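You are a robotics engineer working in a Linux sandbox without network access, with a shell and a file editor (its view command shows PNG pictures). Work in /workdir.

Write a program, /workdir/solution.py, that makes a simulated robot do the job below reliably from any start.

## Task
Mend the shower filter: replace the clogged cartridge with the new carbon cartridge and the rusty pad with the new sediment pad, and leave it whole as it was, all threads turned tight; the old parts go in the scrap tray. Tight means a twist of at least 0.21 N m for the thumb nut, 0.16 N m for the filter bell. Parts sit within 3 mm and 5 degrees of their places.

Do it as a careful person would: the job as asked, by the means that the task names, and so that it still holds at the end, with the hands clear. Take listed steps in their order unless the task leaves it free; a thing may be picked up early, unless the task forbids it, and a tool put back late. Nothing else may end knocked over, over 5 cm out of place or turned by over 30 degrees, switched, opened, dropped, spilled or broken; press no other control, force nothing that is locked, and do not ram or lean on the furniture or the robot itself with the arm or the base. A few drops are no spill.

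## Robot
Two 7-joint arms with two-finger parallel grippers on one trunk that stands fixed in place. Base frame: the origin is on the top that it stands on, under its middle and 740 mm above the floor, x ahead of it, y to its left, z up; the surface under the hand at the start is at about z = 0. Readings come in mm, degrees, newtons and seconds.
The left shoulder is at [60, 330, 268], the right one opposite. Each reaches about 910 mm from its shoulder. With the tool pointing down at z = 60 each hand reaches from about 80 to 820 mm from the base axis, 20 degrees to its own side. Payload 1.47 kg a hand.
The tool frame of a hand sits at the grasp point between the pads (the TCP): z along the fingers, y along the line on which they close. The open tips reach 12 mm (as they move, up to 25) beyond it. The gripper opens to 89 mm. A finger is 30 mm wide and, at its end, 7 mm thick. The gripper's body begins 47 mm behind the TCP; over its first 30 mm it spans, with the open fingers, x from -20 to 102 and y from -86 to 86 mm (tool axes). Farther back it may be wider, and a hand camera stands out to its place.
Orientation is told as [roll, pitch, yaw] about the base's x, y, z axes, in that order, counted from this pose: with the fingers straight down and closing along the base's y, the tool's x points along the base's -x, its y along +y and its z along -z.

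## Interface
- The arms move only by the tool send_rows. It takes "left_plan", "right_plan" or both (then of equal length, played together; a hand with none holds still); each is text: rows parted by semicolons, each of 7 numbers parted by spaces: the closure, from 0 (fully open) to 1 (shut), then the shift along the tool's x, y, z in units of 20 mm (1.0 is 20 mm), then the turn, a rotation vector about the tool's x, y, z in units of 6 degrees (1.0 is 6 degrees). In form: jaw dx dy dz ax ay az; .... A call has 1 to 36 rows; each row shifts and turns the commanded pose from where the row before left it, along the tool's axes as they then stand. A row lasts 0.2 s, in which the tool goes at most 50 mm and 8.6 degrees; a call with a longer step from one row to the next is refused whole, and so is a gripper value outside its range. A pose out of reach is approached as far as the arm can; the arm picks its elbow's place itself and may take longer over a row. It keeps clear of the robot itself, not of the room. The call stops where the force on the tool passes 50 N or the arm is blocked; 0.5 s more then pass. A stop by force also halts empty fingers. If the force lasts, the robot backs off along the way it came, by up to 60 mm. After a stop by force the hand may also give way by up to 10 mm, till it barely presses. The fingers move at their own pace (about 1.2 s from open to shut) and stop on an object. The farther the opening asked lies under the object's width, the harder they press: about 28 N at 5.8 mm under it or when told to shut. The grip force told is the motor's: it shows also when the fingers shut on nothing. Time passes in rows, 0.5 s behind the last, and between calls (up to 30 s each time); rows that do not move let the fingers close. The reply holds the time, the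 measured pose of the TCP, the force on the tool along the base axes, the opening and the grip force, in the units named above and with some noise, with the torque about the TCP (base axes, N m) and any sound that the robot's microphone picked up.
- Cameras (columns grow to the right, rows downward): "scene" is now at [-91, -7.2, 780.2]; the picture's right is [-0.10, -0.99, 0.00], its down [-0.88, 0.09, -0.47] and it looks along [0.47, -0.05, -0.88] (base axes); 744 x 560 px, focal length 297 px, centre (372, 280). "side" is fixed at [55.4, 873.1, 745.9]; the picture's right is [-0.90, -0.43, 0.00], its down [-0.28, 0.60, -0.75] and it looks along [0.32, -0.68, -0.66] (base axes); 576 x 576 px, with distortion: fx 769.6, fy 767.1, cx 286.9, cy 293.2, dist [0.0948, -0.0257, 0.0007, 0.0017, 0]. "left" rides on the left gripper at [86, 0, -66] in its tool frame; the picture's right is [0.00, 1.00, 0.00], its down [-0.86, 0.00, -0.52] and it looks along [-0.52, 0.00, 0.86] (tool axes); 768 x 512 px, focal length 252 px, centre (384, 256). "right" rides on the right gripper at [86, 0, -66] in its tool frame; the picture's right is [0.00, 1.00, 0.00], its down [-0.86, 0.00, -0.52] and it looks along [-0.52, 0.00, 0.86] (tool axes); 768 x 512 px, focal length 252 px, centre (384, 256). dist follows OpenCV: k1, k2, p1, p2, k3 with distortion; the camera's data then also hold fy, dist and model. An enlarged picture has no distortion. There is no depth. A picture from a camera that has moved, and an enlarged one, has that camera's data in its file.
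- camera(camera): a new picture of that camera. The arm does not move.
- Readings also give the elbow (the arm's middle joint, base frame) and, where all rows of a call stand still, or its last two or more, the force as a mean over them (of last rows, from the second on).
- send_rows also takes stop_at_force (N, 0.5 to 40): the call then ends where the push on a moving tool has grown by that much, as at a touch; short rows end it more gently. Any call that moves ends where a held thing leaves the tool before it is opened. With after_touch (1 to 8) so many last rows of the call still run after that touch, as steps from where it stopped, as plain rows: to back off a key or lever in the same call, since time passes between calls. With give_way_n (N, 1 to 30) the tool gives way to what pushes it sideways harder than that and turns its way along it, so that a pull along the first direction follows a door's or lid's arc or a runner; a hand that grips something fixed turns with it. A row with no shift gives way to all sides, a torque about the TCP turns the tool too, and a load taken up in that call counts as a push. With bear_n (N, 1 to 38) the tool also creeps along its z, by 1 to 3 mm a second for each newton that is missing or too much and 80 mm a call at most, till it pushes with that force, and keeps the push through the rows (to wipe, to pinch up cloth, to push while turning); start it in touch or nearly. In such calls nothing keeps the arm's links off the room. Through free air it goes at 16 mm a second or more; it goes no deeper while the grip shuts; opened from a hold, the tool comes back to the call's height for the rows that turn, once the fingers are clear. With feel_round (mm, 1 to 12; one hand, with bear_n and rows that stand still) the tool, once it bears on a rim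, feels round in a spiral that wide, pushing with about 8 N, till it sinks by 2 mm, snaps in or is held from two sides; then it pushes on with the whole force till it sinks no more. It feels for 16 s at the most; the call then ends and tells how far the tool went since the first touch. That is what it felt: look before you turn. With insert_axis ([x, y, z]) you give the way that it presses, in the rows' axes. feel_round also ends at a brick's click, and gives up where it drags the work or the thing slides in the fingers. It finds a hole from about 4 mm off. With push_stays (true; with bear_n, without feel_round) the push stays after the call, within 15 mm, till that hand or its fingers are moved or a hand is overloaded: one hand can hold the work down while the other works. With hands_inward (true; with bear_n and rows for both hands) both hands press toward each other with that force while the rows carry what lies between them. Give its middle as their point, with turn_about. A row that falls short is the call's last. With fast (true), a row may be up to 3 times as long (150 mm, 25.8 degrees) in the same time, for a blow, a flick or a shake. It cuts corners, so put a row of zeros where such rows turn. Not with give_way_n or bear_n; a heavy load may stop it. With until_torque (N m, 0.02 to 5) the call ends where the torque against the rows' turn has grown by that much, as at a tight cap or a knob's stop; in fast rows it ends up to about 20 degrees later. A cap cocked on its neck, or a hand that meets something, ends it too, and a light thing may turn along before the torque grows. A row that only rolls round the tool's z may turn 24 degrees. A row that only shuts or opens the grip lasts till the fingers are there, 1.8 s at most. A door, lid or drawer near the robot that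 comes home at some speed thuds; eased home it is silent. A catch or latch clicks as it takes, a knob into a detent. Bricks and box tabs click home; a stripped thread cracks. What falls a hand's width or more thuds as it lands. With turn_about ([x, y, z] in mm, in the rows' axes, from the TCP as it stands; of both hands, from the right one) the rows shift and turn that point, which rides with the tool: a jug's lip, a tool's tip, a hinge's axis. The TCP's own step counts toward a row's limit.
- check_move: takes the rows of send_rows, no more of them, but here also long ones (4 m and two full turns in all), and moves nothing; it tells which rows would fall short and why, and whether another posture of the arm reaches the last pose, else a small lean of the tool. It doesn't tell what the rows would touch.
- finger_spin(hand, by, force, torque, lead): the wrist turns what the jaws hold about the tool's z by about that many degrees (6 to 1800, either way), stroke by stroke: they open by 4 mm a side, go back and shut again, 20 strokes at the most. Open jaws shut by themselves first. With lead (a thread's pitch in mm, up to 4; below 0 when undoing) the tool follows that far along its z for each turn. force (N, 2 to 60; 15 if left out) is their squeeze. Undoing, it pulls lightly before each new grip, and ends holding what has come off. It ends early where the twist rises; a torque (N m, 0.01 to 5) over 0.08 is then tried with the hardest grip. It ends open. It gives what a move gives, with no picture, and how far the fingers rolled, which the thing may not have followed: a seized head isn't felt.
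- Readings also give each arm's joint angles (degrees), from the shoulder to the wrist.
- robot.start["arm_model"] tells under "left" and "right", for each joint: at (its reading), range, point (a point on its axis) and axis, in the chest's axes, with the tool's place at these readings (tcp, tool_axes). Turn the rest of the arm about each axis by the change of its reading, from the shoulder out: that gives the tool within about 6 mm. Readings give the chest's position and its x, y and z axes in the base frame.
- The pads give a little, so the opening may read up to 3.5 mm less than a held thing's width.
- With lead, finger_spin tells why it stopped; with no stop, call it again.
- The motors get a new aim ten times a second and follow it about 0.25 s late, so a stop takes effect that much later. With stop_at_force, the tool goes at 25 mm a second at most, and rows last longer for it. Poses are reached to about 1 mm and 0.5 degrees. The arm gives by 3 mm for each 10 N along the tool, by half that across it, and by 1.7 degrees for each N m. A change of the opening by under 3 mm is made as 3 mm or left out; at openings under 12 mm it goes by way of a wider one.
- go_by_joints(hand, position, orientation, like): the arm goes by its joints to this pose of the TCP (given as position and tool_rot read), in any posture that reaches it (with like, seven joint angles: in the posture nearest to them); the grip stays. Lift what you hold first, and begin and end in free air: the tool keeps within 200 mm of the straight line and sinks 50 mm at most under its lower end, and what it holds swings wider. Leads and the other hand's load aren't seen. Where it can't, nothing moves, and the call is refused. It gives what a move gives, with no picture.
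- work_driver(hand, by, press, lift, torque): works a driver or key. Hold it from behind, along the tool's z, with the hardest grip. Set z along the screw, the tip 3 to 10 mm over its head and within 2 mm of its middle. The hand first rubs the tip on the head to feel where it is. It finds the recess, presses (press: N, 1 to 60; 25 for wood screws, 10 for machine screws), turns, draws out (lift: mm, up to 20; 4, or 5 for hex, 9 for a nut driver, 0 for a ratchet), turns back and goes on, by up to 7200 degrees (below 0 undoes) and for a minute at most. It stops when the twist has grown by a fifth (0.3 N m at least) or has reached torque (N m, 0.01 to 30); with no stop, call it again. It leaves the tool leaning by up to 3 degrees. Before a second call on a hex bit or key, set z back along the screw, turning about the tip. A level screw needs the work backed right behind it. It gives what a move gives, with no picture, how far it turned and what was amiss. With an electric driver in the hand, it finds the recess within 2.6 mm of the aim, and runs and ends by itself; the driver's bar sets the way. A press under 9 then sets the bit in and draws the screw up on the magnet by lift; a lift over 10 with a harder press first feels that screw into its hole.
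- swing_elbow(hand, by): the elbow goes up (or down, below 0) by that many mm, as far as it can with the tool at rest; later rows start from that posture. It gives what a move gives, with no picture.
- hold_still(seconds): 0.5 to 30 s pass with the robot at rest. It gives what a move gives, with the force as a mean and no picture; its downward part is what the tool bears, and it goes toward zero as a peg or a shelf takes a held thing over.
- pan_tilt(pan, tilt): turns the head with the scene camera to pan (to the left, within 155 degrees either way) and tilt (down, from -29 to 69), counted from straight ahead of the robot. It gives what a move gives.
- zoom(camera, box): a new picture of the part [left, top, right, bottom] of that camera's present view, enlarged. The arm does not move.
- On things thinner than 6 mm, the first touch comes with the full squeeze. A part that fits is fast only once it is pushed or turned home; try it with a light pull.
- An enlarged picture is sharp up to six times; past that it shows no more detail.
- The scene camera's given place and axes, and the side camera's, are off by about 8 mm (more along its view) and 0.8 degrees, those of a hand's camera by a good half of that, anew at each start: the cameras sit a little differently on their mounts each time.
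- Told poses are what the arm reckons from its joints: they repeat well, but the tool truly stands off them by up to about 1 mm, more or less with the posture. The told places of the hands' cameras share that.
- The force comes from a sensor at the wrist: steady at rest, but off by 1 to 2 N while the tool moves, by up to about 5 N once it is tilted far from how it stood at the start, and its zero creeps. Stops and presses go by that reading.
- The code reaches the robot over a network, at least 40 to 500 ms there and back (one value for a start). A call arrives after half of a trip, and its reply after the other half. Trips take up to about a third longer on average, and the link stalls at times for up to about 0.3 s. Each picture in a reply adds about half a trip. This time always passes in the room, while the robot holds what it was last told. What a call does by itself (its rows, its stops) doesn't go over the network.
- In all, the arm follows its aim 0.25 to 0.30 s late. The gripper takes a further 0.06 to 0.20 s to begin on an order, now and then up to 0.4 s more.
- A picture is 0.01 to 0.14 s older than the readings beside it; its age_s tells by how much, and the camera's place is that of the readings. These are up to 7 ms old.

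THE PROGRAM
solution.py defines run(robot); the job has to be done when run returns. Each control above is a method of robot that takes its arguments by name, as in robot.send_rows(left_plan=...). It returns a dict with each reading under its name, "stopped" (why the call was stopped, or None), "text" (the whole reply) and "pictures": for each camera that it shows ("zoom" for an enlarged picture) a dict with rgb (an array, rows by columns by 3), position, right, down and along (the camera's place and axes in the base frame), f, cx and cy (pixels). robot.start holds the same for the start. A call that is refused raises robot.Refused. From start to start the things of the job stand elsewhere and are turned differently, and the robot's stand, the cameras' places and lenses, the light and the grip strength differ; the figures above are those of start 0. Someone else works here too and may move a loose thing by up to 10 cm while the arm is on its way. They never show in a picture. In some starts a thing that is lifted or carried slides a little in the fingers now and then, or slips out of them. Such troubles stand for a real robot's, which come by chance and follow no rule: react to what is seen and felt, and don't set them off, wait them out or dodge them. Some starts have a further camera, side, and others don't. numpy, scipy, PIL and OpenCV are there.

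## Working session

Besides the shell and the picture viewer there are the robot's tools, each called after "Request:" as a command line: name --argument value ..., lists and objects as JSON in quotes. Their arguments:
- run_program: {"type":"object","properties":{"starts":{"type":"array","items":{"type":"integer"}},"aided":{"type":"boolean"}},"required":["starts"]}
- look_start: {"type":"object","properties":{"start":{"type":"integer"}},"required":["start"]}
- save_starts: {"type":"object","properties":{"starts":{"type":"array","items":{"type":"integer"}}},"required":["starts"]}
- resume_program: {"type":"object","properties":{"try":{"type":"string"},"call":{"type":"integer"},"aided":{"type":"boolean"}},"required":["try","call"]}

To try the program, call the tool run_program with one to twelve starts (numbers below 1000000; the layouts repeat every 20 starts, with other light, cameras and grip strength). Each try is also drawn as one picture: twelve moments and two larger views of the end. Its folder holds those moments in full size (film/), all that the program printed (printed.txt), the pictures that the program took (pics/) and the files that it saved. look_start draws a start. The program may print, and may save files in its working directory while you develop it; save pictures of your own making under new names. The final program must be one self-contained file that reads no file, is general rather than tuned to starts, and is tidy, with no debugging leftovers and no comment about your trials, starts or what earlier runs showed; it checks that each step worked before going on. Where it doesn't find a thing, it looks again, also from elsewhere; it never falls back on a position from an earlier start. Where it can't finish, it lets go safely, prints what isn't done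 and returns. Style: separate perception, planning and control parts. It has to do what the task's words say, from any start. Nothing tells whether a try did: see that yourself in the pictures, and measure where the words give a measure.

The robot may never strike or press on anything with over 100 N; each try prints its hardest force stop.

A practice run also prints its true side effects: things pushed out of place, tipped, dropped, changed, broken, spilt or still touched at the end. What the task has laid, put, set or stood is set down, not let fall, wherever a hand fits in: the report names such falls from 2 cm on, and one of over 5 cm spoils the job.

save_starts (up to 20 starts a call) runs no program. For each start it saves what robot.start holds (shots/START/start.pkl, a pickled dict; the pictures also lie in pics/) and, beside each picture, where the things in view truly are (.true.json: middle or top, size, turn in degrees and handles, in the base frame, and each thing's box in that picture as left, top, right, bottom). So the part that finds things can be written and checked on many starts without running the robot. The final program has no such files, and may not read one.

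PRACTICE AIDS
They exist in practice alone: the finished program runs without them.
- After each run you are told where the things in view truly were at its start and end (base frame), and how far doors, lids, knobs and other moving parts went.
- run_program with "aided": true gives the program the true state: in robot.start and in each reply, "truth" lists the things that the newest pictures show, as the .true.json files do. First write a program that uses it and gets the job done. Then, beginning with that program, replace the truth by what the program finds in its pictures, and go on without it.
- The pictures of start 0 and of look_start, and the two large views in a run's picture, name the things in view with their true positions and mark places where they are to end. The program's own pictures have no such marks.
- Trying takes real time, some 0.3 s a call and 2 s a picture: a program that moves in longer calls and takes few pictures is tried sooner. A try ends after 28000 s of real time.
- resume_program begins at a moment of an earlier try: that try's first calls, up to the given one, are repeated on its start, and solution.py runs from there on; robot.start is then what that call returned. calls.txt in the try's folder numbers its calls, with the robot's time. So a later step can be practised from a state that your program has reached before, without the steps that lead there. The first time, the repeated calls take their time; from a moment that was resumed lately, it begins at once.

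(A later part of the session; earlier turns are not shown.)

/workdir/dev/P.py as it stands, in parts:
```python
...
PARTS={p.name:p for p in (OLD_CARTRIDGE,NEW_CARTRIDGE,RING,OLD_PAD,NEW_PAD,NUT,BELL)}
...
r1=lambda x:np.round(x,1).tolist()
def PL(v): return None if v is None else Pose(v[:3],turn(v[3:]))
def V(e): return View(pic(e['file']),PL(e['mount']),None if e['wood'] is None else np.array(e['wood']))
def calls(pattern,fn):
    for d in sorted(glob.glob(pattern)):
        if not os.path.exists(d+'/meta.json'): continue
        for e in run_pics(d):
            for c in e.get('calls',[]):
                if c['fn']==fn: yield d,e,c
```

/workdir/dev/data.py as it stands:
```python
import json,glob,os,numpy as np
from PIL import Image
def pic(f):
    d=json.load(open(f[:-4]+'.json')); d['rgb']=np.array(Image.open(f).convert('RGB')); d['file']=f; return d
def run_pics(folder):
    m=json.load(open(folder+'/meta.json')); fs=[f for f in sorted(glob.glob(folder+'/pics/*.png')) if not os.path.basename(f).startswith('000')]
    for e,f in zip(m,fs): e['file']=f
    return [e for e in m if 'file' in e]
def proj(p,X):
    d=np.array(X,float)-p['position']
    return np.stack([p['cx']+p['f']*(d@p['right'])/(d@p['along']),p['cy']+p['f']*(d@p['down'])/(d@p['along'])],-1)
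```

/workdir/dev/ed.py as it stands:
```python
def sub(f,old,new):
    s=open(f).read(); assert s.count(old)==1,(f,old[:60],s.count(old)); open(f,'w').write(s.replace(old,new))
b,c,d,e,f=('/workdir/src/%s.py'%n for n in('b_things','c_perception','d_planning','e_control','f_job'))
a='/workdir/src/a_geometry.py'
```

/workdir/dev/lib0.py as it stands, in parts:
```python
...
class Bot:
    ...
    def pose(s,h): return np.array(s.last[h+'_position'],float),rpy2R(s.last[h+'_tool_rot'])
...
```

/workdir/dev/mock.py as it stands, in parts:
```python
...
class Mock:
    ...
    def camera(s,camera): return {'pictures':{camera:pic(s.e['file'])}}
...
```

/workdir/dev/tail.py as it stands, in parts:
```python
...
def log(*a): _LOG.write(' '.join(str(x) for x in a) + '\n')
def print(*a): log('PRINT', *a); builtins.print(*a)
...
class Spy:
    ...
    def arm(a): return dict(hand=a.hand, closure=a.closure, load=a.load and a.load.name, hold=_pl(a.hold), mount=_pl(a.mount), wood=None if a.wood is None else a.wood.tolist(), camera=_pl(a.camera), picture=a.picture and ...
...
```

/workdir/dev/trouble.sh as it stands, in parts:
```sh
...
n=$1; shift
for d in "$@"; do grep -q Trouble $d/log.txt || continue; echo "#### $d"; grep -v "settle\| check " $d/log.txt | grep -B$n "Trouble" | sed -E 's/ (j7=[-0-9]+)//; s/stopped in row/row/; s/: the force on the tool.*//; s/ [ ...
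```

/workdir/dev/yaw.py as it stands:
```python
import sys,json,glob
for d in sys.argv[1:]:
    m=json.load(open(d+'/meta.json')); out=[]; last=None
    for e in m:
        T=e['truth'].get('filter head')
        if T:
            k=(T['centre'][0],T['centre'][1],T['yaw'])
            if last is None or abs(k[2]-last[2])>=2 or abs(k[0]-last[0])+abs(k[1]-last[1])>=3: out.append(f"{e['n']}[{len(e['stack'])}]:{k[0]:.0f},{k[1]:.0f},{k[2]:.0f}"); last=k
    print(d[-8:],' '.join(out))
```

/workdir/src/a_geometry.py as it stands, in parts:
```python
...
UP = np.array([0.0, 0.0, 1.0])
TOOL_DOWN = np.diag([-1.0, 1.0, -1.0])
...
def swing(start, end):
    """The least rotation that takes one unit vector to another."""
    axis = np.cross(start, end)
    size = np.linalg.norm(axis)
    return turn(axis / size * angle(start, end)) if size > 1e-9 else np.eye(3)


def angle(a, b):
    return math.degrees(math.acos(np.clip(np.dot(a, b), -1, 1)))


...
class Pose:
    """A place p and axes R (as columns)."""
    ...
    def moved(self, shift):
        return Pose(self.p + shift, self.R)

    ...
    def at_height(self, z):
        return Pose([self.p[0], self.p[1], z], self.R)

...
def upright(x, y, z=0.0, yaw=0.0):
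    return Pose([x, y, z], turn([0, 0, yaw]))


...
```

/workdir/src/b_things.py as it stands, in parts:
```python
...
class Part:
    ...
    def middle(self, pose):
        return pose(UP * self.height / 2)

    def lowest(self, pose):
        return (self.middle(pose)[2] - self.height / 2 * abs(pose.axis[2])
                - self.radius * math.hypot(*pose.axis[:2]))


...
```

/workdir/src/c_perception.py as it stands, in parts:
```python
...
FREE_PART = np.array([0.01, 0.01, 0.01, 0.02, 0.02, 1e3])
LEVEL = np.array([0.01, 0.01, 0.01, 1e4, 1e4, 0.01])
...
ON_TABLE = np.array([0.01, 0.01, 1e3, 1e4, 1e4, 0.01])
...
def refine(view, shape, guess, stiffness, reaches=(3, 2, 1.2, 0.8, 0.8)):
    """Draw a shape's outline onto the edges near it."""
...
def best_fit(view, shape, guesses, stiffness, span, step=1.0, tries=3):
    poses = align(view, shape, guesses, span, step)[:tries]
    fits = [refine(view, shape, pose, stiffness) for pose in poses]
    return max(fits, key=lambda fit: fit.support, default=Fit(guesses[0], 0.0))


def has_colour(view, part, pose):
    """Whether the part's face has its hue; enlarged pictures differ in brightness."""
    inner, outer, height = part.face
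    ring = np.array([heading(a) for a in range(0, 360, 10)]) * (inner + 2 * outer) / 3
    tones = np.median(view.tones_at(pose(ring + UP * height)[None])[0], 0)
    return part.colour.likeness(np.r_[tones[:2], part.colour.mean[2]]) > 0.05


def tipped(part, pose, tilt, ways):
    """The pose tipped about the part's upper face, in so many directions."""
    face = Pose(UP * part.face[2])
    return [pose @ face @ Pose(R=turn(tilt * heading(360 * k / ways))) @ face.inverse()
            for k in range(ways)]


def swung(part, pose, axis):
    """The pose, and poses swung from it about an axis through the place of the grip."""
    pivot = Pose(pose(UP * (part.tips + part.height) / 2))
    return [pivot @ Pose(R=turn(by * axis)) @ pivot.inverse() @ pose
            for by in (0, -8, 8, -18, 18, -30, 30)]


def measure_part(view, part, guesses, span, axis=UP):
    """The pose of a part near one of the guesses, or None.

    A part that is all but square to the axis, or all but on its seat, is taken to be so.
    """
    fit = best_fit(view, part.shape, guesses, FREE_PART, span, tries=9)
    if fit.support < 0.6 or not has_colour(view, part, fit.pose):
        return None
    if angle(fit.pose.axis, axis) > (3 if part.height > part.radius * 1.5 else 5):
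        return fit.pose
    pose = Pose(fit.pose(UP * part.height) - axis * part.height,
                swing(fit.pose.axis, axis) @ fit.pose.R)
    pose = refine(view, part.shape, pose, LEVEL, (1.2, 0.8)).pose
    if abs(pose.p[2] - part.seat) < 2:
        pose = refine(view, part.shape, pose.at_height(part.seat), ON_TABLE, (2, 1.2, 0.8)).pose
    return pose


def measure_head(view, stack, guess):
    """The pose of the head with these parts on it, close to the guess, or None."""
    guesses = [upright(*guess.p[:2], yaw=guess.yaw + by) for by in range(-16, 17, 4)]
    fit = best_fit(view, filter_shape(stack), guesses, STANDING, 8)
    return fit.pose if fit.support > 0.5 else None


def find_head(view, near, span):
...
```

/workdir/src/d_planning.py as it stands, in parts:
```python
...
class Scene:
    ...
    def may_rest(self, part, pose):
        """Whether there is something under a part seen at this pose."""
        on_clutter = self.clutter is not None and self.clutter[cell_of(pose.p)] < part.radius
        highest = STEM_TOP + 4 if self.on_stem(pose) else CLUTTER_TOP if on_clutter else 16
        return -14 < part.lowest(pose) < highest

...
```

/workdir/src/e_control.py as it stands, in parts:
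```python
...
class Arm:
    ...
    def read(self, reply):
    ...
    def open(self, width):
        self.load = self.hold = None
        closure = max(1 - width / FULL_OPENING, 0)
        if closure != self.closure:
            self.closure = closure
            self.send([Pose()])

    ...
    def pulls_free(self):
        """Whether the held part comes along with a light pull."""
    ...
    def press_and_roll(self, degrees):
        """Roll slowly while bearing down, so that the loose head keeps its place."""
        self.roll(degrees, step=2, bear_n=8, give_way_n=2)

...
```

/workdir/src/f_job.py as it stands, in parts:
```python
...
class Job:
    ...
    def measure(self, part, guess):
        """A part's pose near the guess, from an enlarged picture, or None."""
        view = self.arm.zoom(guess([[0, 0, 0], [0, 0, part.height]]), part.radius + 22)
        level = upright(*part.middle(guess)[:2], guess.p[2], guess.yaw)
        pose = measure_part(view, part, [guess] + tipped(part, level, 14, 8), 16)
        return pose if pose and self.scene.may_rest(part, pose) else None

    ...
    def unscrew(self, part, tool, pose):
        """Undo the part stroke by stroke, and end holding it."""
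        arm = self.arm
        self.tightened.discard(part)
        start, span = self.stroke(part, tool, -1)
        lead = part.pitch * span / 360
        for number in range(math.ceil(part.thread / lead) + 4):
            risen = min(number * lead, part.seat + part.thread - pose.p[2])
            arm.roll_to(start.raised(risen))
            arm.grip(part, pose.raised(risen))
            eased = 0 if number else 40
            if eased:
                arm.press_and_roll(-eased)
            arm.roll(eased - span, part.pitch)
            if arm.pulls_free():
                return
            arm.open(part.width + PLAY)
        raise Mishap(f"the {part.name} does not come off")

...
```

Request:
run_program --starts '[118,119,120,121]' --aided true

```text
start 118: the program ran to its end; ended at 1793 s after 1405 calls; force stops 0; side effects: none; picture: runs/017_start118/film.png
truly, at the start (base frame, mm): filter head middle [276.0, 101.0, 64.0], turned -90.0 degrees; new carbon cartridge middle [290.0, 374.0, 29.0], turned 66.0 degrees; mineral ring middle [276.0, 101.0, 96.0], turned -90.0 degrees; new sediment pad middle [255.0, 292.0, 14.0], turned -42.0 degrees; thumb nut middle [276.0, 101.0, 123.0], turned -90.0 degrees; filter bell middle [276.0, 101.0, 102.0], turned -90.0 degrees; clogged cartridge middle [276.0, 101.0, 67.0], turned -90.0 degrees; rusty pad middle [276.0, 101.0, 110.0], turned -90.0 degrees; scrap top [282.0, -87.0, 4.0], turned -107.0 degrees; shower filter leaflet middle [485.0, 448.0, 133.0], turned -91.0 degrees; yellow t-shirt middle [470.0, 4.0, 28.0], its own corners (two of the hem, then the upper outer ends) [[407.0, 22.0, 2.0], [436.0, -65.0, 2.0], [466.0, -92.0, 1.0], [426.0, 86.0, 1.0]], the middle of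 its top edge [570.0, -17.0, 2.0], 20% lying open; spares board middle [286.0, 306.0, 4.0], turned -119.0 degrees; scrap tray middle [282.0, -87.0, 15.0], turned -107.0 degrees; folded blue t-shirt middle [467.0, -325.0, 31.0], turned -89.0 degrees; folded blue t-shirt middle [477.0, -320.0, 10.0], turned -91.0 degrees
truly, at the end (base frame, mm): filter head middle [276.0, 109.0, 64.0], turned 89.0 degrees; new carbon cartridge middle [276.0, 108.0, 67.0], turned 6.0 degrees; mineral ring middle [277.0, 108.0, 96.0], turned 88.0 degrees; new sediment pad middle [276.0, 108.0, 110.0], turned -99.0 degrees; thumb nut middle [336.0, 77.0, 14.0], turned 4.0 degrees; filter bell middle [110.0, 111.0, 66.0], turned -39.0 degrees; clogged cartridge middle [291.0, -54.0, 25.0], turned 9.0 degrees; rusty pad middle [271.0, -121.0, 10.0], turned 29.0 degrees; scrap top [282.0, -87.0, 4.0], turned -107.0 degrees; yellow t-shirt middle [470.0, 4.0, 28.0], its own corners (two of the hem, then the upper outer ends) [[407.0, 22.0, 2.0], [436.0, -65.0, 2.0], [466.0, -92.0, 1.0], [426.0, 86.0, 1.0]], the middle of its top edge [570.0, -17.0, 2.0], 20% lying open; scrap tray middle [282.0, -87.0, 15.0], turned -107.0 degrees; spares board middle [286.0, 306.0, 4.0], turned -119.0 degrees
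Trouble: the filter bell left the fingers.
Trouble: the thumb nut is not where it was expected.
Trouble: the thumb nut left the fingers.
Trouble: the thumb nut is not in sight.
Trouble: the thumb nut is not in sight.
Trouble: the rusty pad left the fingers.
Trouble: the mineral ring left the fingers.
Trouble: the clogged cartridge left the fingers.
Trouble: the new carbon cartridge left the fingers.
Trouble: the mineral ring left the fingers.
Trouble: the new sediment pad left the fingers.
Trouble: the thumb nut is not where it was expected.
Trouble: the thumb nut is not where it was expected.
Trouble: the thumb nut is not where it was expected.
Trouble: the thumb nut is not where it was expected.
Trouble: the thumb nut is not where it was expected.
Trouble: the thumb nut is not where it was expected.
Trouble: the thumb nut is not where it was expected.
Giving up: the thumb nut is not where it was expected.
Not done: the thumb nut is to go on the filter.
Not done: the filter bell is to go on the filter.

start 119: the program ran to its end; ended at 589 s after 523 calls; force stops 0; side effects: none; picture: runs/017_start119/film.png
truly, at the start (base frame, mm): filter head middle [173.0, 15.0, 64.0], turned -129.0 degrees; new carbon cartridge middle [192.0, 276.0, 29.0], turned 10.0 degrees; mineral ring middle [173.0, 15.0, 96.0], turned -129.0 degrees; new sediment pad middle [173.0, 158.0, 14.0], turned -17.0 degrees; thumb nut middle [173.0, 15.0, 123.0], turned -129.0 degrees; filter bell middle [173.0, 15.0, 102.0], turned -129.0 degrees; clogged cartridge middle [173.0, 15.0, 67.0], turned -129.0 degrees; rusty pad middle [173.0, 15.0, 110.0], turned -129.0 degrees; scrap top [186.0, -168.0, 4.0], turned -90.0 degrees; yellow t-shirt middle [370.0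, -96.0, 28.0], its own corners (two of the hem, then the upper outer ends) [[307.0, -78.0, 2.0], [336.0, -165.0, 2.0], [366.0, -192.0, 1.0], [326.0, -14.0, 1.0]], the middle of its top edge [470.0, -117.0, 2.0], 20% lying open; iron heat dial middle [720.0, -125.0, 218.0], turned to 0.0 degrees (shut 0.0, open 270.0); iron middle [720.0, -140.0, 215.0], turned 90.0 degrees; shower filter leaflet middle [392.0, 349.0, 133.0], turned -96.0 degrees; folded blue t-shirt middle [367.0, -425.0, 31.0], turned -89.0 degrees; scrap tray middle [186.0, -168.0, 15.0], turned -90.0 degrees; folded blue t-shirt middle [377.0, -420.0, 10.0], turned -91.0 degrees
truly, at the end (base frame, mm): filter head middle [174.0, 15.0, 64.0], turned -167.0 degrees; new carbon cartridge middle [192.0, 276.0, 29.0], turned 10.0 degrees; mineral ring middle [173.0, 15.0, 96.0], turned -167.0 degrees; new sediment pad middle [173.0, 158.0, 14.0], turned -17.0 degrees; thumb nut middle [-148.0, 171.0, 7.0], turned -48.0 degrees; filter bell middle [171.0, 430.0, 66.0], turned -120.0 degrees; clogged cartridge middle [173.0, 15.0, 67.0], turned -167.0 degrees; rusty pad middle [174.0, 15.0, 110.0], turned -168.0 degrees; scrap top [186.0, -168.0, 4.0], turned -90.0 degrees; yellow t-shirt middle [370.0, -96.0, 28.0], its own corners (two of the hem, then the upper outer ends) [[307.0, -78.0, 2.0], [336.0, -165.0, 2.0], [366.0, -192.0, 1.0], [326.0, -14.0, 1.0]], the middle of its top edge [470.0, -117.0, 2.0], 20% lying open; scrap tray middle [186.0, -168.0, 15.0], turned -90.0 degrees
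truly, parts that move: iron heat dial turns from 0 (shut) to 270 (open) degrees: 0 at the start, 0 to 0 on the way, 0 at the end
Trouble: the filter bell left the fingers.
Trouble: the left arm cannot reach the thumb nut.
Trouble: the thumb nut left the fingers.
Trouble: the thumb nut is not in sight.
Trouble: the thumb nut is not in sight.
Trouble: the thumb nut is not in sight.
Trouble: the thumb nut is not in sight.
Trouble: the thumb nut is not in sight.
Giving up: the thumb nut is not in sight.
Not done: the thumb nut is to go aside.
Not done: the rusty pad is to go in the scrap tray.
Not done: the mineral ring is to go aside.
Not done: the clogged cartridge is to go in the scrap tray.
Not done: the new carbon cartridge is to go on the filter.
Not done: the mineral ring is to go on the filter.
Not done: the new sediment pad is to go on the filter.
Not done: the thumb nut is to go on the filter.
Not done: the filter bell is to go on the filter.

start 120: the program ran to its end; ended at 1065 s after 830 calls; force stops 0; side effects: none; picture: runs/017_start120/film.png
truly, at the start (base frame, mm): filter head middle [205.0, 23.0, 64.0], turned -45.0 degrees; new carbon cartridge middle [231.0, 246.0, 27.0], turned -54.0 degrees; mineral ring middle [205.0, 23.0, 96.0], turned -45.0 degrees; new sediment pad middle [322.0, 256.0, 14.0], turned 78.0 degrees; thumb nut middle [205.0, 23.0, 123.0], turned -45.0 degrees; filter bell middle [205.0, 23.0, 102.0], turned -45.0 degrees; clogged cartridge middle [205.0, 23.0, 67.0], turned -45.0 degrees; rusty pad middle [205.0, 23.0, 110.0], turned -45.0 degrees; scrap top [285.0, -145.0, 4.0], turned -90.0 degrees; yellow t-shirt middle [470.0, -46.0, 28.0], its own corners (two of the hem, then the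 upper outer ends) [[407.0, -28.0, 2.0], [436.0, -115.0, 2.0], [466.0, -142.0, 1.0], [426.0, 36.0, 1.0]], the middle of its top edge [570.0, -67.0, 2.0], 20% lying open; scrap tray middle [285.0, -145.0, 15.0], turned -90.0 degrees; folded blue t-shirt middle [467.0, -375.0, 31.0], turned -89.0 degrees; folded blue t-shirt middle [477.0, -370.0, 10.0], turned -91.0 degrees; spares board middle [294.0, 211.0, 4.0], turned -77.0 degrees; shower filter leaflet middle [509.0, 392.0, 133.0], turned -93.0 degrees; iron heat dial middle [820.0, -75.0, 218.0], turned to 0.0 degrees (shut 0.0, open 270.0)
truly, at the end (base frame, mm): filter head middle [204.0, 30.0, 64.0], turned -127.0 degrees; new carbon cartridge middle [203.0, 30.0, 67.0], turned -81.0 degrees; mineral ring middle [204.0, 29.0, 96.0], turned -47.0 degrees; new sediment pad middle [204.0, 29.0, 110.0], turned 36.0 degrees; thumb nut middle [161.0, 130.0, 7.0], turned 47.0 degrees; filter bell middle [99.0, -112.0, 66.0], turned -118.0 degrees; clogged cartridge middle [284.0, -112.0, 25.0], turned -127.0 degrees; rusty pad middle [283.0, -182.0, 10.0], turned -134.0 degrees; scrap top [285.0, -145.0, 4.0], turned -90.0 degrees; scrap tray middle [285.0, -145.0, 15.0], turned -90.0 degrees
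truly, parts that move: iron heat dial turns from 0 (shut) to 270 (open) degrees: 0 at the start, 0 to 0 on the way, 0 at the end
Trouble: the filter bell left the fingers.
Trouble: the thumb nut left the fingers.
Trouble: the rusty pad left the fingers.
Trouble: the mineral ring left the fingers.
Trouble: the clogged cartridge left the fingers.
Trouble: the new carbon cartridge left the fingers.
Trouble: the mineral ring left the fingers.
Trouble: the new sediment pad left the fingers.
Trouble: the left arm cannot reach the thumb nut.
Trouble: the right arm cannot reach the thumb nut.
Trouble: the left arm cannot reach the thumb nut.
Trouble: the right arm cannot reach the thumb nut.
Trouble: the left arm cannot reach the thumb nut.
Trouble: the right arm cannot reach the thumb nut.
Trouble: the left arm cannot reach the thumb nut.
Giving up: the left arm cannot reach the thumb nut.
Not done: the thumb nut is to go on the filter.
Not done: the filter bell is to go on the filter.

start 121: the program ran to its end; ended at 1329 s after 802 calls; force stops 0; side effects: none; picture: runs/017_start121/film.png
truly, at the start (base frame, mm): filter head middle [191.0, 174.0, 64.0], turned -110.0 degrees; new carbon cartridge middle [238.0, 472.0, 29.0], turned 54.0 degrees; mineral ring middle [191.0, 174.0, 96.0], turned -110.0 degrees; new sediment pad middle [259.0, 381.0, 14.0], turned 51.0 degrees; thumb nut middle [191.0, 174.0, 123.0], turned -110.0 degrees; filter bell middle [191.0, 174.0, 102.0], turned -110.0 degrees; clogged cartridge middle [191.0, 174.0, 67.0], turned -110.0 degrees; rusty pad middle [191.0, 174.0, 110.0], turned -110.0 degrees; scrap top [276.0, 1.0, 4.0], turned -92.0 degrees; shower filter leaflet middle [491.0, 556.0, 133.0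], turned -93.0 degrees; yellow t-shirt middle [470.0, 104.0, 28.0], its own corners (two of the hem, then the upper outer ends) [[407.0, 122.0, 2.0], [436.0, 35.0, 2.0], [466.0, 8.0, 1.0], [426.0, 186.0, 1.0]], the middle of its top edge [570.0, 83.0, 2.0], 20% lying open; scrap tray middle [276.0, 1.0, 15.0], turned -92.0 degrees; spares board middle [269.0, 406.0, 4.0], turned -86.0 degrees; folded blue t-shirt middle [467.0, -225.0, 31.0], turned -89.0 degrees; folded blue t-shirt middle [477.0, -220.0, 10.0], turned -91.0 degrees; iron heat dial middle [820.0, 75.0, 218.0], turned to 0.0 degrees (shut 0.0, open 270.0)
truly, at the end (base frame, mm): filter head middle [193.0, 174.0, 64.0], turned 171.0 degrees; new carbon cartridge middle [194.0, 174.0, 67.0], turned -14.0 degrees; mineral ring middle [194.0, 174.0, 96.0], turned 171.0 degrees; new sediment pad middle [194.0, 174.0, 110.0], turned -6.0 degrees; thumb nut middle [151.0, 67.0, 7.0], turned 152.0 degrees; filter bell middle [91.0, -109.0, 66.0], turned 102.0 degrees; clogged cartridge middle [278.0, 34.0, 25.0], turned 148.0 degrees; rusty pad middle [276.0, -35.0, 10.0], turned 152.0 degrees; scrap top [276.0, 1.0, 4.0], turned -92.0 degrees; scrap tray middle [276.0, 1.0, 15.0], turned -92.0 degrees
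truly, parts that move: iron heat dial turns from 0 (shut) to 270 (open) degrees: 0 at the start, 0 to 0 on the way, 0 at the end
Trouble: the filter bell left the fingers.
Trouble: the thumb nut left the fingers.
Trouble: the rusty pad left the fingers.
Trouble: the mineral ring left the fingers.
Trouble: the clogged cartridge left the fingers.
Trouble: the new carbon cartridge left the fingers.
Trouble: the mineral ring left the fingers.
Trouble: the mineral ring caught on its way down.
Trouble: the new sediment pad left the fingers.
Trouble: the left arm cannot reach the thumb nut.
Trouble: the right arm cannot reach the thumb nut.
Trouble: the left arm cannot reach the thumb nut.
Trouble: the right arm cannot reach the thumb nut.
Trouble: the left arm cannot reach the thumb nut.
Trouble: the right arm cannot reach the thumb nut.
Trouble: the left arm cannot reach the thumb nut.
Giving up: the left arm cannot reach the thumb nut.
Not done: the thumb nut is to go on the filter.
Not done: the filter bell is to go on the filter.
```

```bash
cd /workdir && python dev/yaw.py runs/017_start*; grep -n "FORCED\|====" runs/017_start119/log.txt | head -8; grep -E "^[0-9]+ .*(unscrew|feel_to|_drop)" runs/017_start119/log.txt | grep -v settle | sed -E 's/ (j7=[-0-9]+)/ \1/; s/stopped in row/row/; s/: the force on the tool.*//; s/fetch\///; s/ t=[0-9.]+//' | awk '$1>150' | grep -v "open\|roll_to" | cut -c1-130 | head -24
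```

```text
start118 10[5]:276,101,-90 139[4]:276,109,87 260[3]:276,109,89
start119 9[5]:173,15,-129 155[4]:173,17,-173 324[3]:174,15,-167
start120 8[5]:205,23,-45 144[4]:205,26,9 244[3]:204,27,13 287[3]:204,30,-127
start121 11[5]:191,174,-110 113[4]:191,174,-114 155[4]:192,175,161 250[3]:193,174,171
51:==== filter bell -> aside (call 52)
91:PRINT FORCED DROP stem filter bell [172.8,15.2,219.9]
121:==== filter bell -> aside (call 114)
166:==== thumb nut -> aside (call 161)
237:==== thumb nut -> aside (call 231)
315:PRINT FORCED DROP stem thumb nut [172.4,17.4,187.8]
385:==== thumb nut -> aside (call 359)
450:==== thumb nut -> aside (call 401)
156 set_down/lower/feel_to/feel_to l p=[171.4,430.3,145.0] r=[0.5,0.2,-109.7] F=[0.1,0.1,-1.0] Tz=-0.01 j7=75 w=33.3  
157 set_down/lower/feel_to/feel_to l p=[169.7,429.5,138.3] r=[0.5,0.2,-109.7] F=[0.0,0.0,0.3] Tz=-0.01 j7=74 w=33.3 STOP row 8 (le
199 urvey/calibrate/visit/travel/feel_to/feel_to r p=[170.5,18.8,224.4] r=[0.1,0.0,2.9] F=[-0.1,0.1,0.1] Tz=0.0 j7=-110 w=88.7  
246 feel_to/feel_to r p=[172.4,17.1,143.5] r=[0.0,-0.2,-75.1] F=[0.2,0.2,0.2] Tz=0.01 j7=-33 w=45.9  
253 unscrew/grip r p=[171.9,17.2,143.5] r=[0.3,-0.1,115.3] F=[0.8,0.8,0.1] Tz=0.24 j7=132 w=28.6  
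254 unscrew/press_and_roll/roll r p=[170.6,17.3,143.2] r=[0.0,0.2,154.8] F=[1.1,0.1,8.6] Tz=-0.01 j7=94 w=27.5  
255 unscrew/roll r p=[173.5,17.3,144.1] r=[0.0,-0.6,24.6] F=[6.4,0.9,5.5] Tz=-0.03 j7=-130 w=27.9  
256 unscrew/pulls_free r p=[172.7,17.7,144.0] r=[-0.2,-0.8,24.9] F=[-1.4,1.9,0.1] Tz=0.02 j7=-130 w=27.9 STOP row 4 (right hand)
262 unscrew/grip r p=[171.8,16.7,144.4] r=[0.2,-0.4,114.8] F=[-0.4,-0.1,0.2] Tz=0.01 j7=131 w=27.9  
263 unscrew/roll r p=[171.4,16.9,145.3] r=[0.4,0.1,25.3] F=[-2.8,1.1,-0.3] Tz=0.0 j7=-132 w=27.9  
264 unscrew/pulls_free r p=[171.5,17.0,145.3] r=[0.4,0.2,25.5] F=[-0.5,0.7,-0.2] Tz=0.03 j7=-132 w=27.5 STOP row 3 (right hand)
267 unscrew/grip r p=[171.7,16.8,144.9] r=[0.0,-0.1,114.7] F=[-2.4,-0.5,0.4] Tz=0.03 j7=130 w=27.9  
268 unscrew/roll r p=[171.6,16.8,145.9] r=[0.4,0.1,25.1] F=[-3.2,0.9,-1.2] Tz=0.0 j7=-132 w=27.9  
269 unscrew/pulls_free r p=[171.6,16.4,145.9] r=[0.3,0.2,25.4] F=[-1.4,-0.1,0.0] Tz=0.03 j7=-132 w=27.5 STOP row 4 (right hand)
272 unscrew/grip r p=[171.5,16.9,145.7] r=[0.0,-0.2,115.0] F=[-1.7,-0.5,0.1] Tz=0.0 j7=130 w=27.5  
273 unscrew/roll r p=[172.4,16.5,146.9] r=[0.0,0.0,25.0] F=[-0.4,-2.7,-0.5] Tz=-0.03 j7=-131 w=27.5  
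274 unscrew/pulls_free r p=[172.4,16.5,146.8] r=[0.0,0.0,25.0] F=[-0.3,-2.4,-0.1] Tz=0.01 j7=-131 w=27.5 STOP row 3 (right hand)
277 unscrew/grip r p=[171.7,16.9,147.0] r=[0.0,-0.2,115.0] F=[-0.9,-0.3,0.1] Tz=-0.01 j7=130 w=27.5  
278 unscrew/roll r p=[172.2,16.7,147.8] r=[0.0,0.0,24.9] F=[-0.3,-0.7,-0.2] Tz=0.01 j7=-132 w=27.5  
279 unscrew/pulls_free r p=[172.2,16.7,147.8] r=[0.1,0.0,25.0] F=[-0.2,-0.6,-0.5] Tz=0.01 j7=-132 w=27.5 STOP row 3 (right hand)
285 unscrew/grip r p=[171.6,16.9,148.9] r=[0.1,0.1,115.0] F=[2.3,0.8,-0.2] Tz=0.01 j7=129 w=27.5  
286 unscrew/roll r p=[172.5,17.5,149.6] r=[-0.1,-0.1,25.1] F=[2.5,-0.1,0.0] Tz=-0.03 j7=-132 w=27.5  
287 unscrew/pulls_free r p=[172.5,17.5,149.6] r=[-0.1,-0.1,25.3] F=[0.6,0.4,-0.2] Tz=0.03 j7=-132 w=27.5 STOP row 4 (right hand)
293 unscrew/grip r p=[172.0,17.2,148.8] r=[0.0,0.1,115.1] F=[2.2,-1.0,-0.1] Tz=0.01 j7=129 w=27.5  
```

```bash
cd /workdir && grep "PART thumb" runs/017_start120/log.txt | cut -c1-150 | tail -8;  grep -A6 -m1 "==== thumb nut -> on" runs/017_start120/log.txt | cut -c1-220; grep "PART thumb" runs/017_start118/log.txt | cut -c1-150 | tail -3
```

```text
   PART thumb nut ok sup 0.99 foot [160.6,133.4,-10.8] freez -10.8 freetilt 15.4 tilt 15.4 col [-0.09,0.17,0.17] err [-0.5,1.5,-11.1] Ttilt 0 Tyaw 47.
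   PART thumb nut ok sup 0.99 foot [161.5,132.3,-7.2] freez -7.2 freetilt 16.4 tilt 16.4 col [-0.09,0.17,0.15] err [-0.2,0.5,-7.4] Ttilt 0 Tyaw 47.0 0
   PART thumb nut ok sup 0.98 foot [163.0,134.4,-10.2] freez -10.2 freetilt 16.3 tilt 16.3 col [-0.08,0.17,0.1] err [1.2,2.6,-10.5] Ttilt 0 Tyaw 47.0 
   PART thumb nut ok sup 0.98 foot [161.5,133.2,-5.3] freez -5.3 freetilt 16.0 tilt 16.0 col [-0.08,0.17,0.18] err [0.4,1.3,-5.6] Ttilt 0 Tyaw 47.0 0.
   PART thumb nut ok sup 0.99 foot [160.8,133.4,-9.1] freez -9.1 freetilt 16.6 tilt 16.6 col [-0.09,0.16,0.14] err [-0.4,1.4,-9.4] Ttilt 0 Tyaw 47.0 0
   PART thumb nut ok sup 1.00 foot [161.8,134.6,-10.6] freez -10.6 freetilt 16.1 tilt 16.1 col [-0.08,0.17,0.21] err [0.6,2.7,-10.8] Ttilt 0 Tyaw 47.0
   PART thumb nut ok sup 0.98 foot [161.4,132.9,-4.8] freez -4.8 freetilt 15.8 tilt 15.8 col [-0.08,0.17,0.15] err [0.2,1.0,-5.0] Ttilt 0 Tyaw 47.0 0.
   PART thumb nut ok sup 0.99 foot [160.4,132.8,-8.7] freez -8.7 freetilt 14.9 tilt 14.9 col [-0.09,0.16,0.09] err [-0.7,1.0,-8.9] Ttilt 0 Tyaw 47.0 0
==== thumb nut -> on the filter (call 706)
PRINT Trouble: the left arm cannot reach the thumb nut.
707 recover/get_clear/feel_to/feel_to t=911.3 l p=[202.8,29.1,177.8] r=[-0.2,0.1,94.7] F=[0.1,0.0,-0.4] Tz=0.0 j7=9 w=66.8  
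708 recover/swap_arms/rise/rise/move/move t=912.9 l p=[202.6,28.9,400.3] r=[-0.1,0.3,94.6] F=[0.3,0.3,0.2] Tz=0.0 j7=5 w=66.8  
709 recover/swap_arms/go_by_joints t=915.4 l p=[300.3,100.4,399.6] r=[0.0,0.0,136.0] F=[0.4,0.2,0.3] Tz=0.01 j7=-1 w=66.8  
710 recover/swap_arms/go_by_joints t=917.0 l p=[249.4,600.6,439.2] r=[0.5,-0.1,-149.9] F=[0.8,0.1,-0.1] Tz=0.0 j7=18 w=66.8  
711 recover/swap_arms/go_by_joints t=918.8 r p=[299.7,-99.8,399.9] r=[-0.1,0.0,-136.0] F=[0.2,0.1,-0.6] Tz=-0.02 j7=-1 w=88.7  
   PART thumb nut NONE sup 0.38 foot [288.2,117.9,123.0] freez 123.0 freetilt 18.3 tilt 18.3 col [-0.09,0.18,0.42] err [-46.0,42.1,115.6] Ttilt 90 Tya
   PART thumb nut NONE sup 0.35 foot [272.1,115.0,113.7] freez 113.7 freetilt 18.1 tilt 18.1 col [-0.08,0.16,0.41] err [-65.3,39.6,106.4] Ttilt 90 Tya
   PART thumb nut NONE sup 0.42 foot [328.0,84.7,7.8] freez 7.8 freetilt 13.2 tilt 13.2 col [-0.09,0.17,-0.03] err [-9.2,6.6,0.6] Ttilt 90 Tyaw 4.0 0.
```

```bash
cd /workdir && cat > dev/span.sh <<'E'
#!/bin/bash
# usage: span.sh folder first last [extra grep -v pattern]
awk -v a=$2 -v b=$3 '$1+0>0{last=$1+0} last>=a && last<=b' $1/log.txt | grep -v "settle\| check \| zoom \| camera \|${4:-XXXX}" | sed -E 's/stopped in row/row/; s/ \((left|right) hand\)//; s/: the force on the tool.*//; s/ t=[0-9.]+//; s/ [0-9.]+s$//; s/fetch\///; s/feel_to\/feel_to/feel_to/; s/move\/move/move/; s/ freez.*col \[[^]]*\]//' | cut -c1-150
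E
chmod +x dev/span.sh; dev/span.sh runs/017_start118 84 140 "survey\|TRAY\|BOARD\|new \|roll_to"; echo; dev/span.sh runs/017_start120 244 287 "survey\|TRAY\|BOARD\|new \|roll_to\|bell"
```

```text
86 unscrew/grip l p=[277.0,101.0,179.3] r=[0.1,0.3,-3.7] F=[0.0,4.1,1.9] Tz=-0.01 j7=-130 w=33.9  
87 unscrew/roll l p=[276.2,100.1,181.1] r=[0.1,-0.1,-93.6] F=[-1.9,-0.6,0.0] Tz=0.01 j7=116 w=33.9  
88 unscrew/pulls_free l p=[275.9,100.1,181.1] r=[0.2,-0.1,-93.8] F=[-1.4,-0.1,-0.2] Tz=0.0 j7=116 w=33.9 STOP row 3
89 unscrew/open l p=[276.9,100.4,180.9] r=[-0.2,-0.3,-93.8] F=[0.0,0.1,0.2] Tz=-0.01 j7=116 w=49.9  
92 unscrew/grip l p=[276.8,101.0,181.6] r=[0.1,0.2,-3.1] F=[0.1,2.6,1.0] Tz=0.0 j7=-129 w=33.9  
93 unscrew/roll l p=[276.7,100.1,184.3] r=[-0.1,-0.2,-93.4] F=[-0.3,0.2,-0.9] Tz=0.0 j7=116 w=33.9  
94 unscrew/pulls_free l p=[276.4,100.2,188.7] r=[-0.1,-0.2,-93.5] F=[0.1,0.1,-0.9] Tz=0.0 j7=116 w=33.9  
95 feel_to l p=[276.9,100.9,219.4] r=[-0.1,-0.2,-93.5] F=[-0.1,0.2,-1.0] Tz=0.0 j7=116 w=33.9  
PRINT FORCED DROP stem filter bell [276.9,100.9,219.4]
96 feel_to/_drop l p=[275.9,100.3,219.1] r=[-0.1,-0.2,-93.5] F=[0.2,0.2,0.1] Tz=0.0 j7=116 w=48.0  
97 feel_to/_drop l p=[275.9,100.4,219.0] r=[-0.1,-0.2,-93.5] F=[0.1,0.1,0.1] Tz=0.0 j7=116 w=0.0  
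98 feel_to/_drop l p=[275.9,100.4,219.0] r=[-0.1,-0.2,-93.5] F=[0.0,0.2,0.2] Tz=-0.01 j7=116 w=0.0  
PRINT Trouble: the filter bell left the fingers.
99 recover/get_clear/open l p=[276.1,100.4,218.9] r=[-0.1,-0.1,-93.6] F=[0.1,0.2,0.2] Tz=0.0 j7=116 w=44.2  
   FINDHEAD ok sup 0.93 p [275.6,99.4,1.1] yaw 89.6 err [0.6,-1.6,1.1] Ttilt 0 Tyaw -90.0
   PART filter bell NONE sup 0.49 foot [272.2,97.1,22.5] err [3.1,0.8,-21.4] Ttilt 0 Tyaw -90.0
   PART filter bell NONE sup 0.11 foot [88.8,-354.3,5.8] err [-187.0,-473.5,-40.3] Ttilt 0 Tyaw -90.0
   PART filter bell NONE sup 0.29 foot [499.5,378.2,5.9] err [244.1,278.2,-40.6] Ttilt 0 Tyaw -90.0
   PART filter bell NONE sup 0.11 foot [100.5,366.5,9.7] err [-191.8,263.7,-36.2] Ttilt 0 Tyaw -90.0
   PART filter bell ok sup 0.88 foot [275.2,100.3,43.5] err [0.2,-0.7,0.0] Ttilt 0 Tyaw -90.0
==== filter bell -> aside (call 113)
116 open l p=[220.2,-0.2,400.4] r=[0.0,0.1,0.5] F=[0.0,0.2,0.1] Tz=-0.01 j7=-115 w=49.9  
117 travel/move l p=[276.2,100.6,227.6] r=[0.0,0.0,105.1] F=[0.0,0.0,0.4] Tz=-0.01 j7=-30 w=49.9  
   PART filter bell ok sup 0.92 foot [276.0,100.5,43.3] err [1.0,-0.5,-0.2] Ttilt 0 Tyaw -90.0
124 feel_to l p=[276.1,99.6,183.2] r=[0.0,-0.1,105.0] F=[0.0,0.2,0.3] Tz=0.0 j7=-30 w=49.9  
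129 unscrew/grip l p=[276.7,100.7,183.4] r=[-0.2,-0.2,-4.9] F=[-0.1,0.1,0.6] Tz=-0.01 j7=-130 w=33.6  
130 unscrew/press_and_roll/roll l p=[277.0,101.9,181.4] r=[-0.4,-0.3,34.5] F=[0.2,1.9,7.5] Tz=-0.45 j7=-95 w=33.6  
131 unscrew/roll l p=[276.1,102.6,179.3] r=[0.0,0.0,-95.6] F=[-0.4,1.1,1.2] Tz=-0.51 j7=114 w=33.6  
132 unscrew/pulls_free l p=[276.2,102.6,183.7] r=[0.0,-0.1,-95.0] F=[-0.1,0.1,0.2] Tz=-0.01 j7=114 w=33.6  
133 feel_to l p=[275.5,102.9,292.2] r=[0.1,-0.1,-95.0] F=[-0.1,0.2,-1.1] Tz=-0.01 j7=114 w=33.6  
135 set_down/carry/travel/move l p=[109.4,109.3,291.6] r=[-0.3,-0.2,135.1] F=[-0.1,0.1,-0.9] Tz=0.01 j7=20 w=33.6  
   PART filter bell ok sup 0.90 foot [112.4,106.5,156.7] err [-0.1,-0.5,-0.8] Ttilt 1 Tyaw -40.0

   FINDHEAD ok sup 1.00 p [203.3,24.0,-2.7] yaw 12.9 err [-0.7,-3.0,-2.7] Ttilt 0 Tyaw 13.0
   PART thumb nut NONE sup 0.33 foot [225.8,28.7,3.7] err [21.9,0.1,-119.5] Ttilt 0 Tyaw -87.0
   PART thumb nut NONE sup 0.28 foot [226.4,41.1,0.2] err [21.9,14.4,-122.9] Ttilt 0 Tyaw -87.0
   PART thumb nut NONE sup 0.32 foot [252.7,10.5,3.7] err [47.3,-17.9,-119.6] Ttilt 0 Tyaw -87.0
   PART thumb nut NONE sup 0.28 foot [168.4,-10.1,7.5] err [-37.2,-37.1,-115.7] Ttilt 0 Tyaw -87.0
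   PART thumb nut ok sup 1.00 foot [206.4,24.9,123.1] err [0.9,-2.2,-0.1] Ttilt 0 Tyaw -87.0
==== thumb nut -> aside (call 253)
256 open l p=[219.2,0.5,399.8] r=[0.2,-0.3,0.3] F=[-0.1,0.3,0.2] Tz=0.01 j7=-115 w=46.1  
257 travel/move l p=[191.0,22.8,194.0] r=[-12.1,-0.9,90.1] F=[-0.3,0.1,-0.1] Tz=0.01 j7=-19 w=46.1  
   PART thumb nut ok sup 1.00 foot [204.4,25.4,123.5] err [0.4,-1.6,0.5] Ttilt 0 Tyaw -87.0
263 travel/move l p=[205.0,25.8,196.6] r=[0.4,0.1,90.1] F=[0.0,-0.1,0.4] Tz=0.0 j7=-31 w=46.1  
   PART thumb nut ok sup 1.00 foot [204.5,25.6,123.1] err [0.5,-1.4,0.1] Ttilt 0 Tyaw -87.0
272 feel_to l p=[204.3,26.3,150.4] r=[0.0,-0.1,89.6] F=[-0.1,0.2,0.2] Tz=0.01 j7=-31 w=46.1  
279 unscrew/grip l p=[204.8,26.3,150.8] r=[0.0,0.0,-19.6] F=[1.2,2.5,0.9] Tz=0.02 j7=-135 w=27.5  
280 unscrew/press_and_roll/roll l p=[205.0,27.0,148.2] r=[0.0,-0.3,20.2] F=[1.2,1.0,7.8] Tz=-0.07 j7=-97 w=29.2  
281 unscrew/roll l p=[204.1,27.5,147.7] r=[-0.2,-0.1,-110.7] F=[0.6,1.0,4.6] Tz=-0.51 j7=116 w=28.1  
282 unscrew/pulls_free l p=[203.8,28.0,149.8] r=[0.1,0.2,-109.8] F=[-0.1,0.2,-0.1] Tz=0.01 j7=117 w=28.1  
283 unscrew/pulls_free l p=[204.1,28.3,155.6] r=[0.1,0.2,-109.8] F=[-0.4,0.0,0.0] Tz=0.01 j7=116 w=28.1  
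284 feel_to l p=[204.2,28.3,181.2] r=[0.1,0.2,-109.8] F=[-0.3,0.2,-0.2] Tz=0.0 j7=116 w=28.1  
286 set_down/carry/travel/move l p=[159.8,128.8,181.6] r=[-0.1,-0.3,160.3] F=[0.1,-0.3,0.2] Tz=0.0 j7=33 w=28.1  
   PART thumb nut ok sup 0.93 foot [160.2,128.3,156.1] err [-0.8,-0.7,-0.9] Ttilt 0 Tyaw 45.0
```

```bash
cd /workdir && python - <<'E'
exec(open('/workdir/dev/ed.py').read())
s=open(c).read(); i=s.index('def measure_part('); j=s.index('def measure_head(')
s=s[:i]+'''def measure_part(view, part, guesses, span, axis=UP):
    """The pose of a part near one of the guesses, or None.

    A part that may as well be square to the axis, or on its seat, is taken to be so.
    """
    fit = best_fit(view, part.shape, guesses, FREE_PART, span, tries=9)
    if fit.support < 0.6 or not has_colour(view, part, fit.pose):
        return None
    square = Pose(fit.pose(UP * part.height) - axis * part.height,
                  swing(fit.pose.axis, axis) @ fit.pose.R)
    square = refine(view, part.shape, square, LEVEL, (2, 1.2, 0.8))
    if angle(fit.pose.axis, axis) > 3 and square.support < fit.support - 0.05:
        return fit.pose
    if abs(square.pose.p[2] - part.seat) < 2:
        square = refine(view, part.shape, square.pose.at_height(part.seat), ON_TABLE, (2, 1.2, 0.8))
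    return square.pose


def unsunk(view, part, pose):
    """A picture tells distance badly: draw a pose that is sunk in the table toward the camera."""
    sight = view.pose.p - part.middle(pose)
    return pose.moved(sight * max(-part.lowest(pose), 0) / sight[2])


'''+s[j:]; open(c,'w').write(s)
sub(f,'return pose if pose and self.scene.may_rest(part, pose) else None','return unsunk(view, part, pose) if pose and self.scene.may_rest(part, pose) else None')
sub(f,'''            eased = 0 if number else 40
            if eased:
                arm.press_and_roll(-eased)
''','''            eased = 0
            if number == 0 and pose.p[2] < part.seat + 2:
                eased = 40
                arm.press_and_roll(-eased)
            elif number == 0 and arm.pulls_free():
                return
''')
E
cat > dev/t_part2.py <<'E'
exec(open('/workdir/dev/P.py').read())
from multiprocessing import Pool
def one(a):
    d,e,c=a; part=PARTS[c['part']]; T=e['truth'].get(part.name); v=V(e); g=PL(c['guess']); axis=np.array(c['axis'])
    if not T or np.linalg.norm(part.middle(g)-T['centre'])>15: return None
    if 'look_at_load' in e['tag']:
        R=Rotation.from_euler('xyz',e['r'],degrees=True).as_matrix()@TOOL_DOWN; p=measure_part(v,part,swung(part,g,R[:,1]),12,axis)
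    else:
        level=upright(*part.middle(g)[:2],g.p[2],g.yaw); p=measure_part(v,part,[g]+tipped(part,level,14,8),16); p=p and unsunk(v,part,p)
    far=np.linalg.norm(v.pose.p-T['centre'])>280
    return (d[-7:],e['n'],part.name,far,T['tilt'],None if p is None else (round(p.tilt,1),r1(part.middle(p)-T['centre'])))
L=[x for pat in sys.argv[1:] for x in calls(pat,'part')]
cv2.setNumThreads(1)
with Pool(os.cpu_count()) as P_: R=[r for r in P_.map(one,L) if r]
print(len(R),'cpus',os.cpu_count())
for far in (False,True):
    ok=[r for r in R if r[3]==far and r[5]]; print('far',far,len(ok),'none',[r[:3] for r in R if r[3]==far and not r[5]][:12])
    E=np.array([[math.hypot(*r[5][1][:2]),abs(r[5][1][2]),abs(r[5][0]-r[4])] for r in ok]); print(r1(np.percentile(E,[50,95,100],axis=0)))
    for r,e_ in zip(ok,E):
        if e_[0]>(5 if far else 2) or e_[1]>(7 if far else 2.2) or e_[2]>(6 if far else 2.5): print('  ',r)
E
time OMP_NUM_THREADS=1 python dev/t_part2.py 'runs/014_start*' 'runs/017_start*' | cut -c1-400 | head -60
```

```text
875 cpus 2
far False 435 none [('tart118', 139, 'filter bell'), ('tart118', 145, 'filter bell'), ('tart118', 505, 'mineral ring'), ('tart118', 802, 'new carbon cartridge'), ('tart118', 1043, 'thumb nut'), ('tart118', 1105, 'thumb nut'), ('tart118', 1109, 'thumb nut'), ('tart118', 1324, 'thumb nut'), ('tart118', 1403, 'thumb nut')]
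[[0.6, 0.1, 0.0], [1.2, 0.8, 0.4], [1.9, 1.2, 1.0]]
far True 283 none [('tart118', 107, 'new carbon cartridge'), ('tart118', 108, 'new sediment pad'), ('tart118', 113, 'filter bell'), ('tart118', 121, 'filter bell'), ('tart118', 151, 'filter bell'), ('tart118', 159, 'thumb nut'), ('tart118', 167, 'new carbon cartridge'), ('tart118', 168, 'new sediment pad'), ('tart118', 169, 'filter bell'), ('tart118', 177, 'thumb nut'), ('tart118', 262, 'new carbo
[[1.6, 0.6, 0.0], [3.9, 3.6, 161.7], [14.6, 12.0, 180.0]]
   ('tart118', 451, 'thumb nut', np.True_, 90, (0.0, [1.6, 3.8, -7.0]))
   ('tart118', 464, 'thumb nut', np.True_, 90, (24.5, [-2.0, -1.5, 0.9]))
   ('tart118', 536, 'mineral ring', np.True_, 0, (0.0, [1.2, -1.2, 12.0]))
   ('tart118', 735, 'thumb nut', np.True_, 90, (0.0, [-5.6, 6.4, -1.3]))
   ('tart118', 788, 'new carbon cartridge', np.True_, 0, (0.0, [7.2, 12.7, -0.1]))
   ('tart118', 875, 'thumb nut', np.True_, 90, (16.3, [0.5, 6.0, 5.1]))
   ('tart118', 961, 'new sediment pad', np.True_, 0, (15.4, [-0.9, -3.8, -1.6]))
   ('tart118', 996, 'thumb nut', np.True_, 90, (15.1, [-5.5, 2.8, 0.4]))
   ('tart118', 1011, 'new sediment pad', np.True_, 0, (0.0, [-0.9, 6.2, -7.0]))
   ('tart118', 1091, 'thumb nut', np.True_, 90, (26.1, [-0.3, 1.2, -1.1]))
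   ('tart118', 1210, 'thumb nut', np.True_, 90, (0.0, [-3.4, -11.5, 8.1]))
   ('tart118', 1251, 'thumb nut', np.True_, 90, (15.6, [-8.0, -6.7, 5.3]))
   ('tart118', 1296, 'thumb nut', np.True_, 90, (13.8, [-0.2, -3.9, 3.3]))
   ('tart120', 328, 'thumb nut', np.True_, 0, (16.6, [-0.9, -2.4, 3.9]))
   ('tart120', 393, 'thumb nut', np.True_, 0, (14.8, [-0.9, -2.6, 3.5]))
   ('tart120', 450, 'thumb nut', np.True_, 0, (14.9, [-1.1, -2.4, 3.5]))
   ('tart120', 457, 'clogged cartridge', np.True_, 0, (12.2, [3.7, -1.9, -1.9]))
   ('tart120', 536, 'thumb nut', np.True_, 0, (16.2, [-1.3, -1.3, 3.8]))
   ('tart120', 608, 'thumb nut', np.True_, 0, (15.6, [-1.9, -1.5, 3.7]))
   ('tart120', 671, 'thumb nut', np.True_, 0, (15.5, [-1.8, -1.5, 3.6]))
   ('tart120', 756, 'thumb nut', np.True_, 0, (14.9, [-0.4, -1.6, 3.5]))
   ('tart120', 769, 'thumb nut', np.True_, 0, (15.4, [-1.3, -2.7, 3.6]))
   ('tart120', 770, 'thumb nut', np.True_, 0, (16.4, [-0.8, -2.7, 3.8]))
   ('tart120', 783, 'thumb nut', np.True_, 0, (16.3, [0.3, -1.6, 3.8]))
   ('tart120', 798, 'thumb nut', np.True_, 0, (16.6, [-1.0, -2.3, 3.9]))
   ('tart120', 813, 'thumb nut', np.True_, 0, (16.1, [-0.2, -1.5, 3.8]))
   ('tart120', 828, 'thumb nut', np.True_, 0, (14.9, [-1.4, -2.5, 3.5]))
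   ('tart121', 255, 'thumb nut', np.True_, 180, (5.4, [1.1, -0.8, 1.3]))
   ('tart121', 288, 'thumb nut', np.True_, 180, (6.5, [1.1, -0.5, 1.6]))
   ('tart121', 351, 'thumb nut', np.True_, 180, (9.8, [0.7, -0.4, 2.4]))
   ('tart121', 411, 'thumb nut', np.True_, 180, (7.5, [1.2, -1.1, 1.8]))
   ('tart121', 480, 'thumb nut', np.True_, 180, (8.2, [1.2, -0.9, 2.0]))
   ('tart121', 550, 'thumb nut', np.True_, 180, (7.9, [1.3, -0.6, 1.9]))
   ('tart121', 588, 'thumb nut', np.True_, 180, (7.1, [1.3, -0.4, 1.8]))
   ('tart121', 635, 'thumb nut', np.True_, 180, (6.9, [1.0, -0.7, 1.7]))
   ('tart121', 723, 'thumb nut', np.True_, 180, (9.1, [1.0, -2.0, 2.2]))
   ('tart121', 724, 'thumb nut', np.True_, 180, (10.0, [0.8, -1.9, 2.4]))
   ('tart121', 740, 'thumb nut', np.True_, 180, (0.0, [0.9, -1.0, 0.0]))
   ('tart121', 755, 'thumb nut', np.True_, 180, (10.3, [0.7, -1.9, 2.5]))
   ('tart121', 770, 'thumb nut', np.True_, 180, (9.6, [0.6, -0.3, 2.3]))
   ('tart121', 785, 'thumb nut', np.True_, 180, (9.4, [1.0, -1.9, 2.3]))
   ('tart121', 800, 'thumb nut', np.True_, 180, (8.7, [1.3, -0.8, 2.1]))
real	2m59.296s
user	5m4.322s
sys	0m15.626s
```

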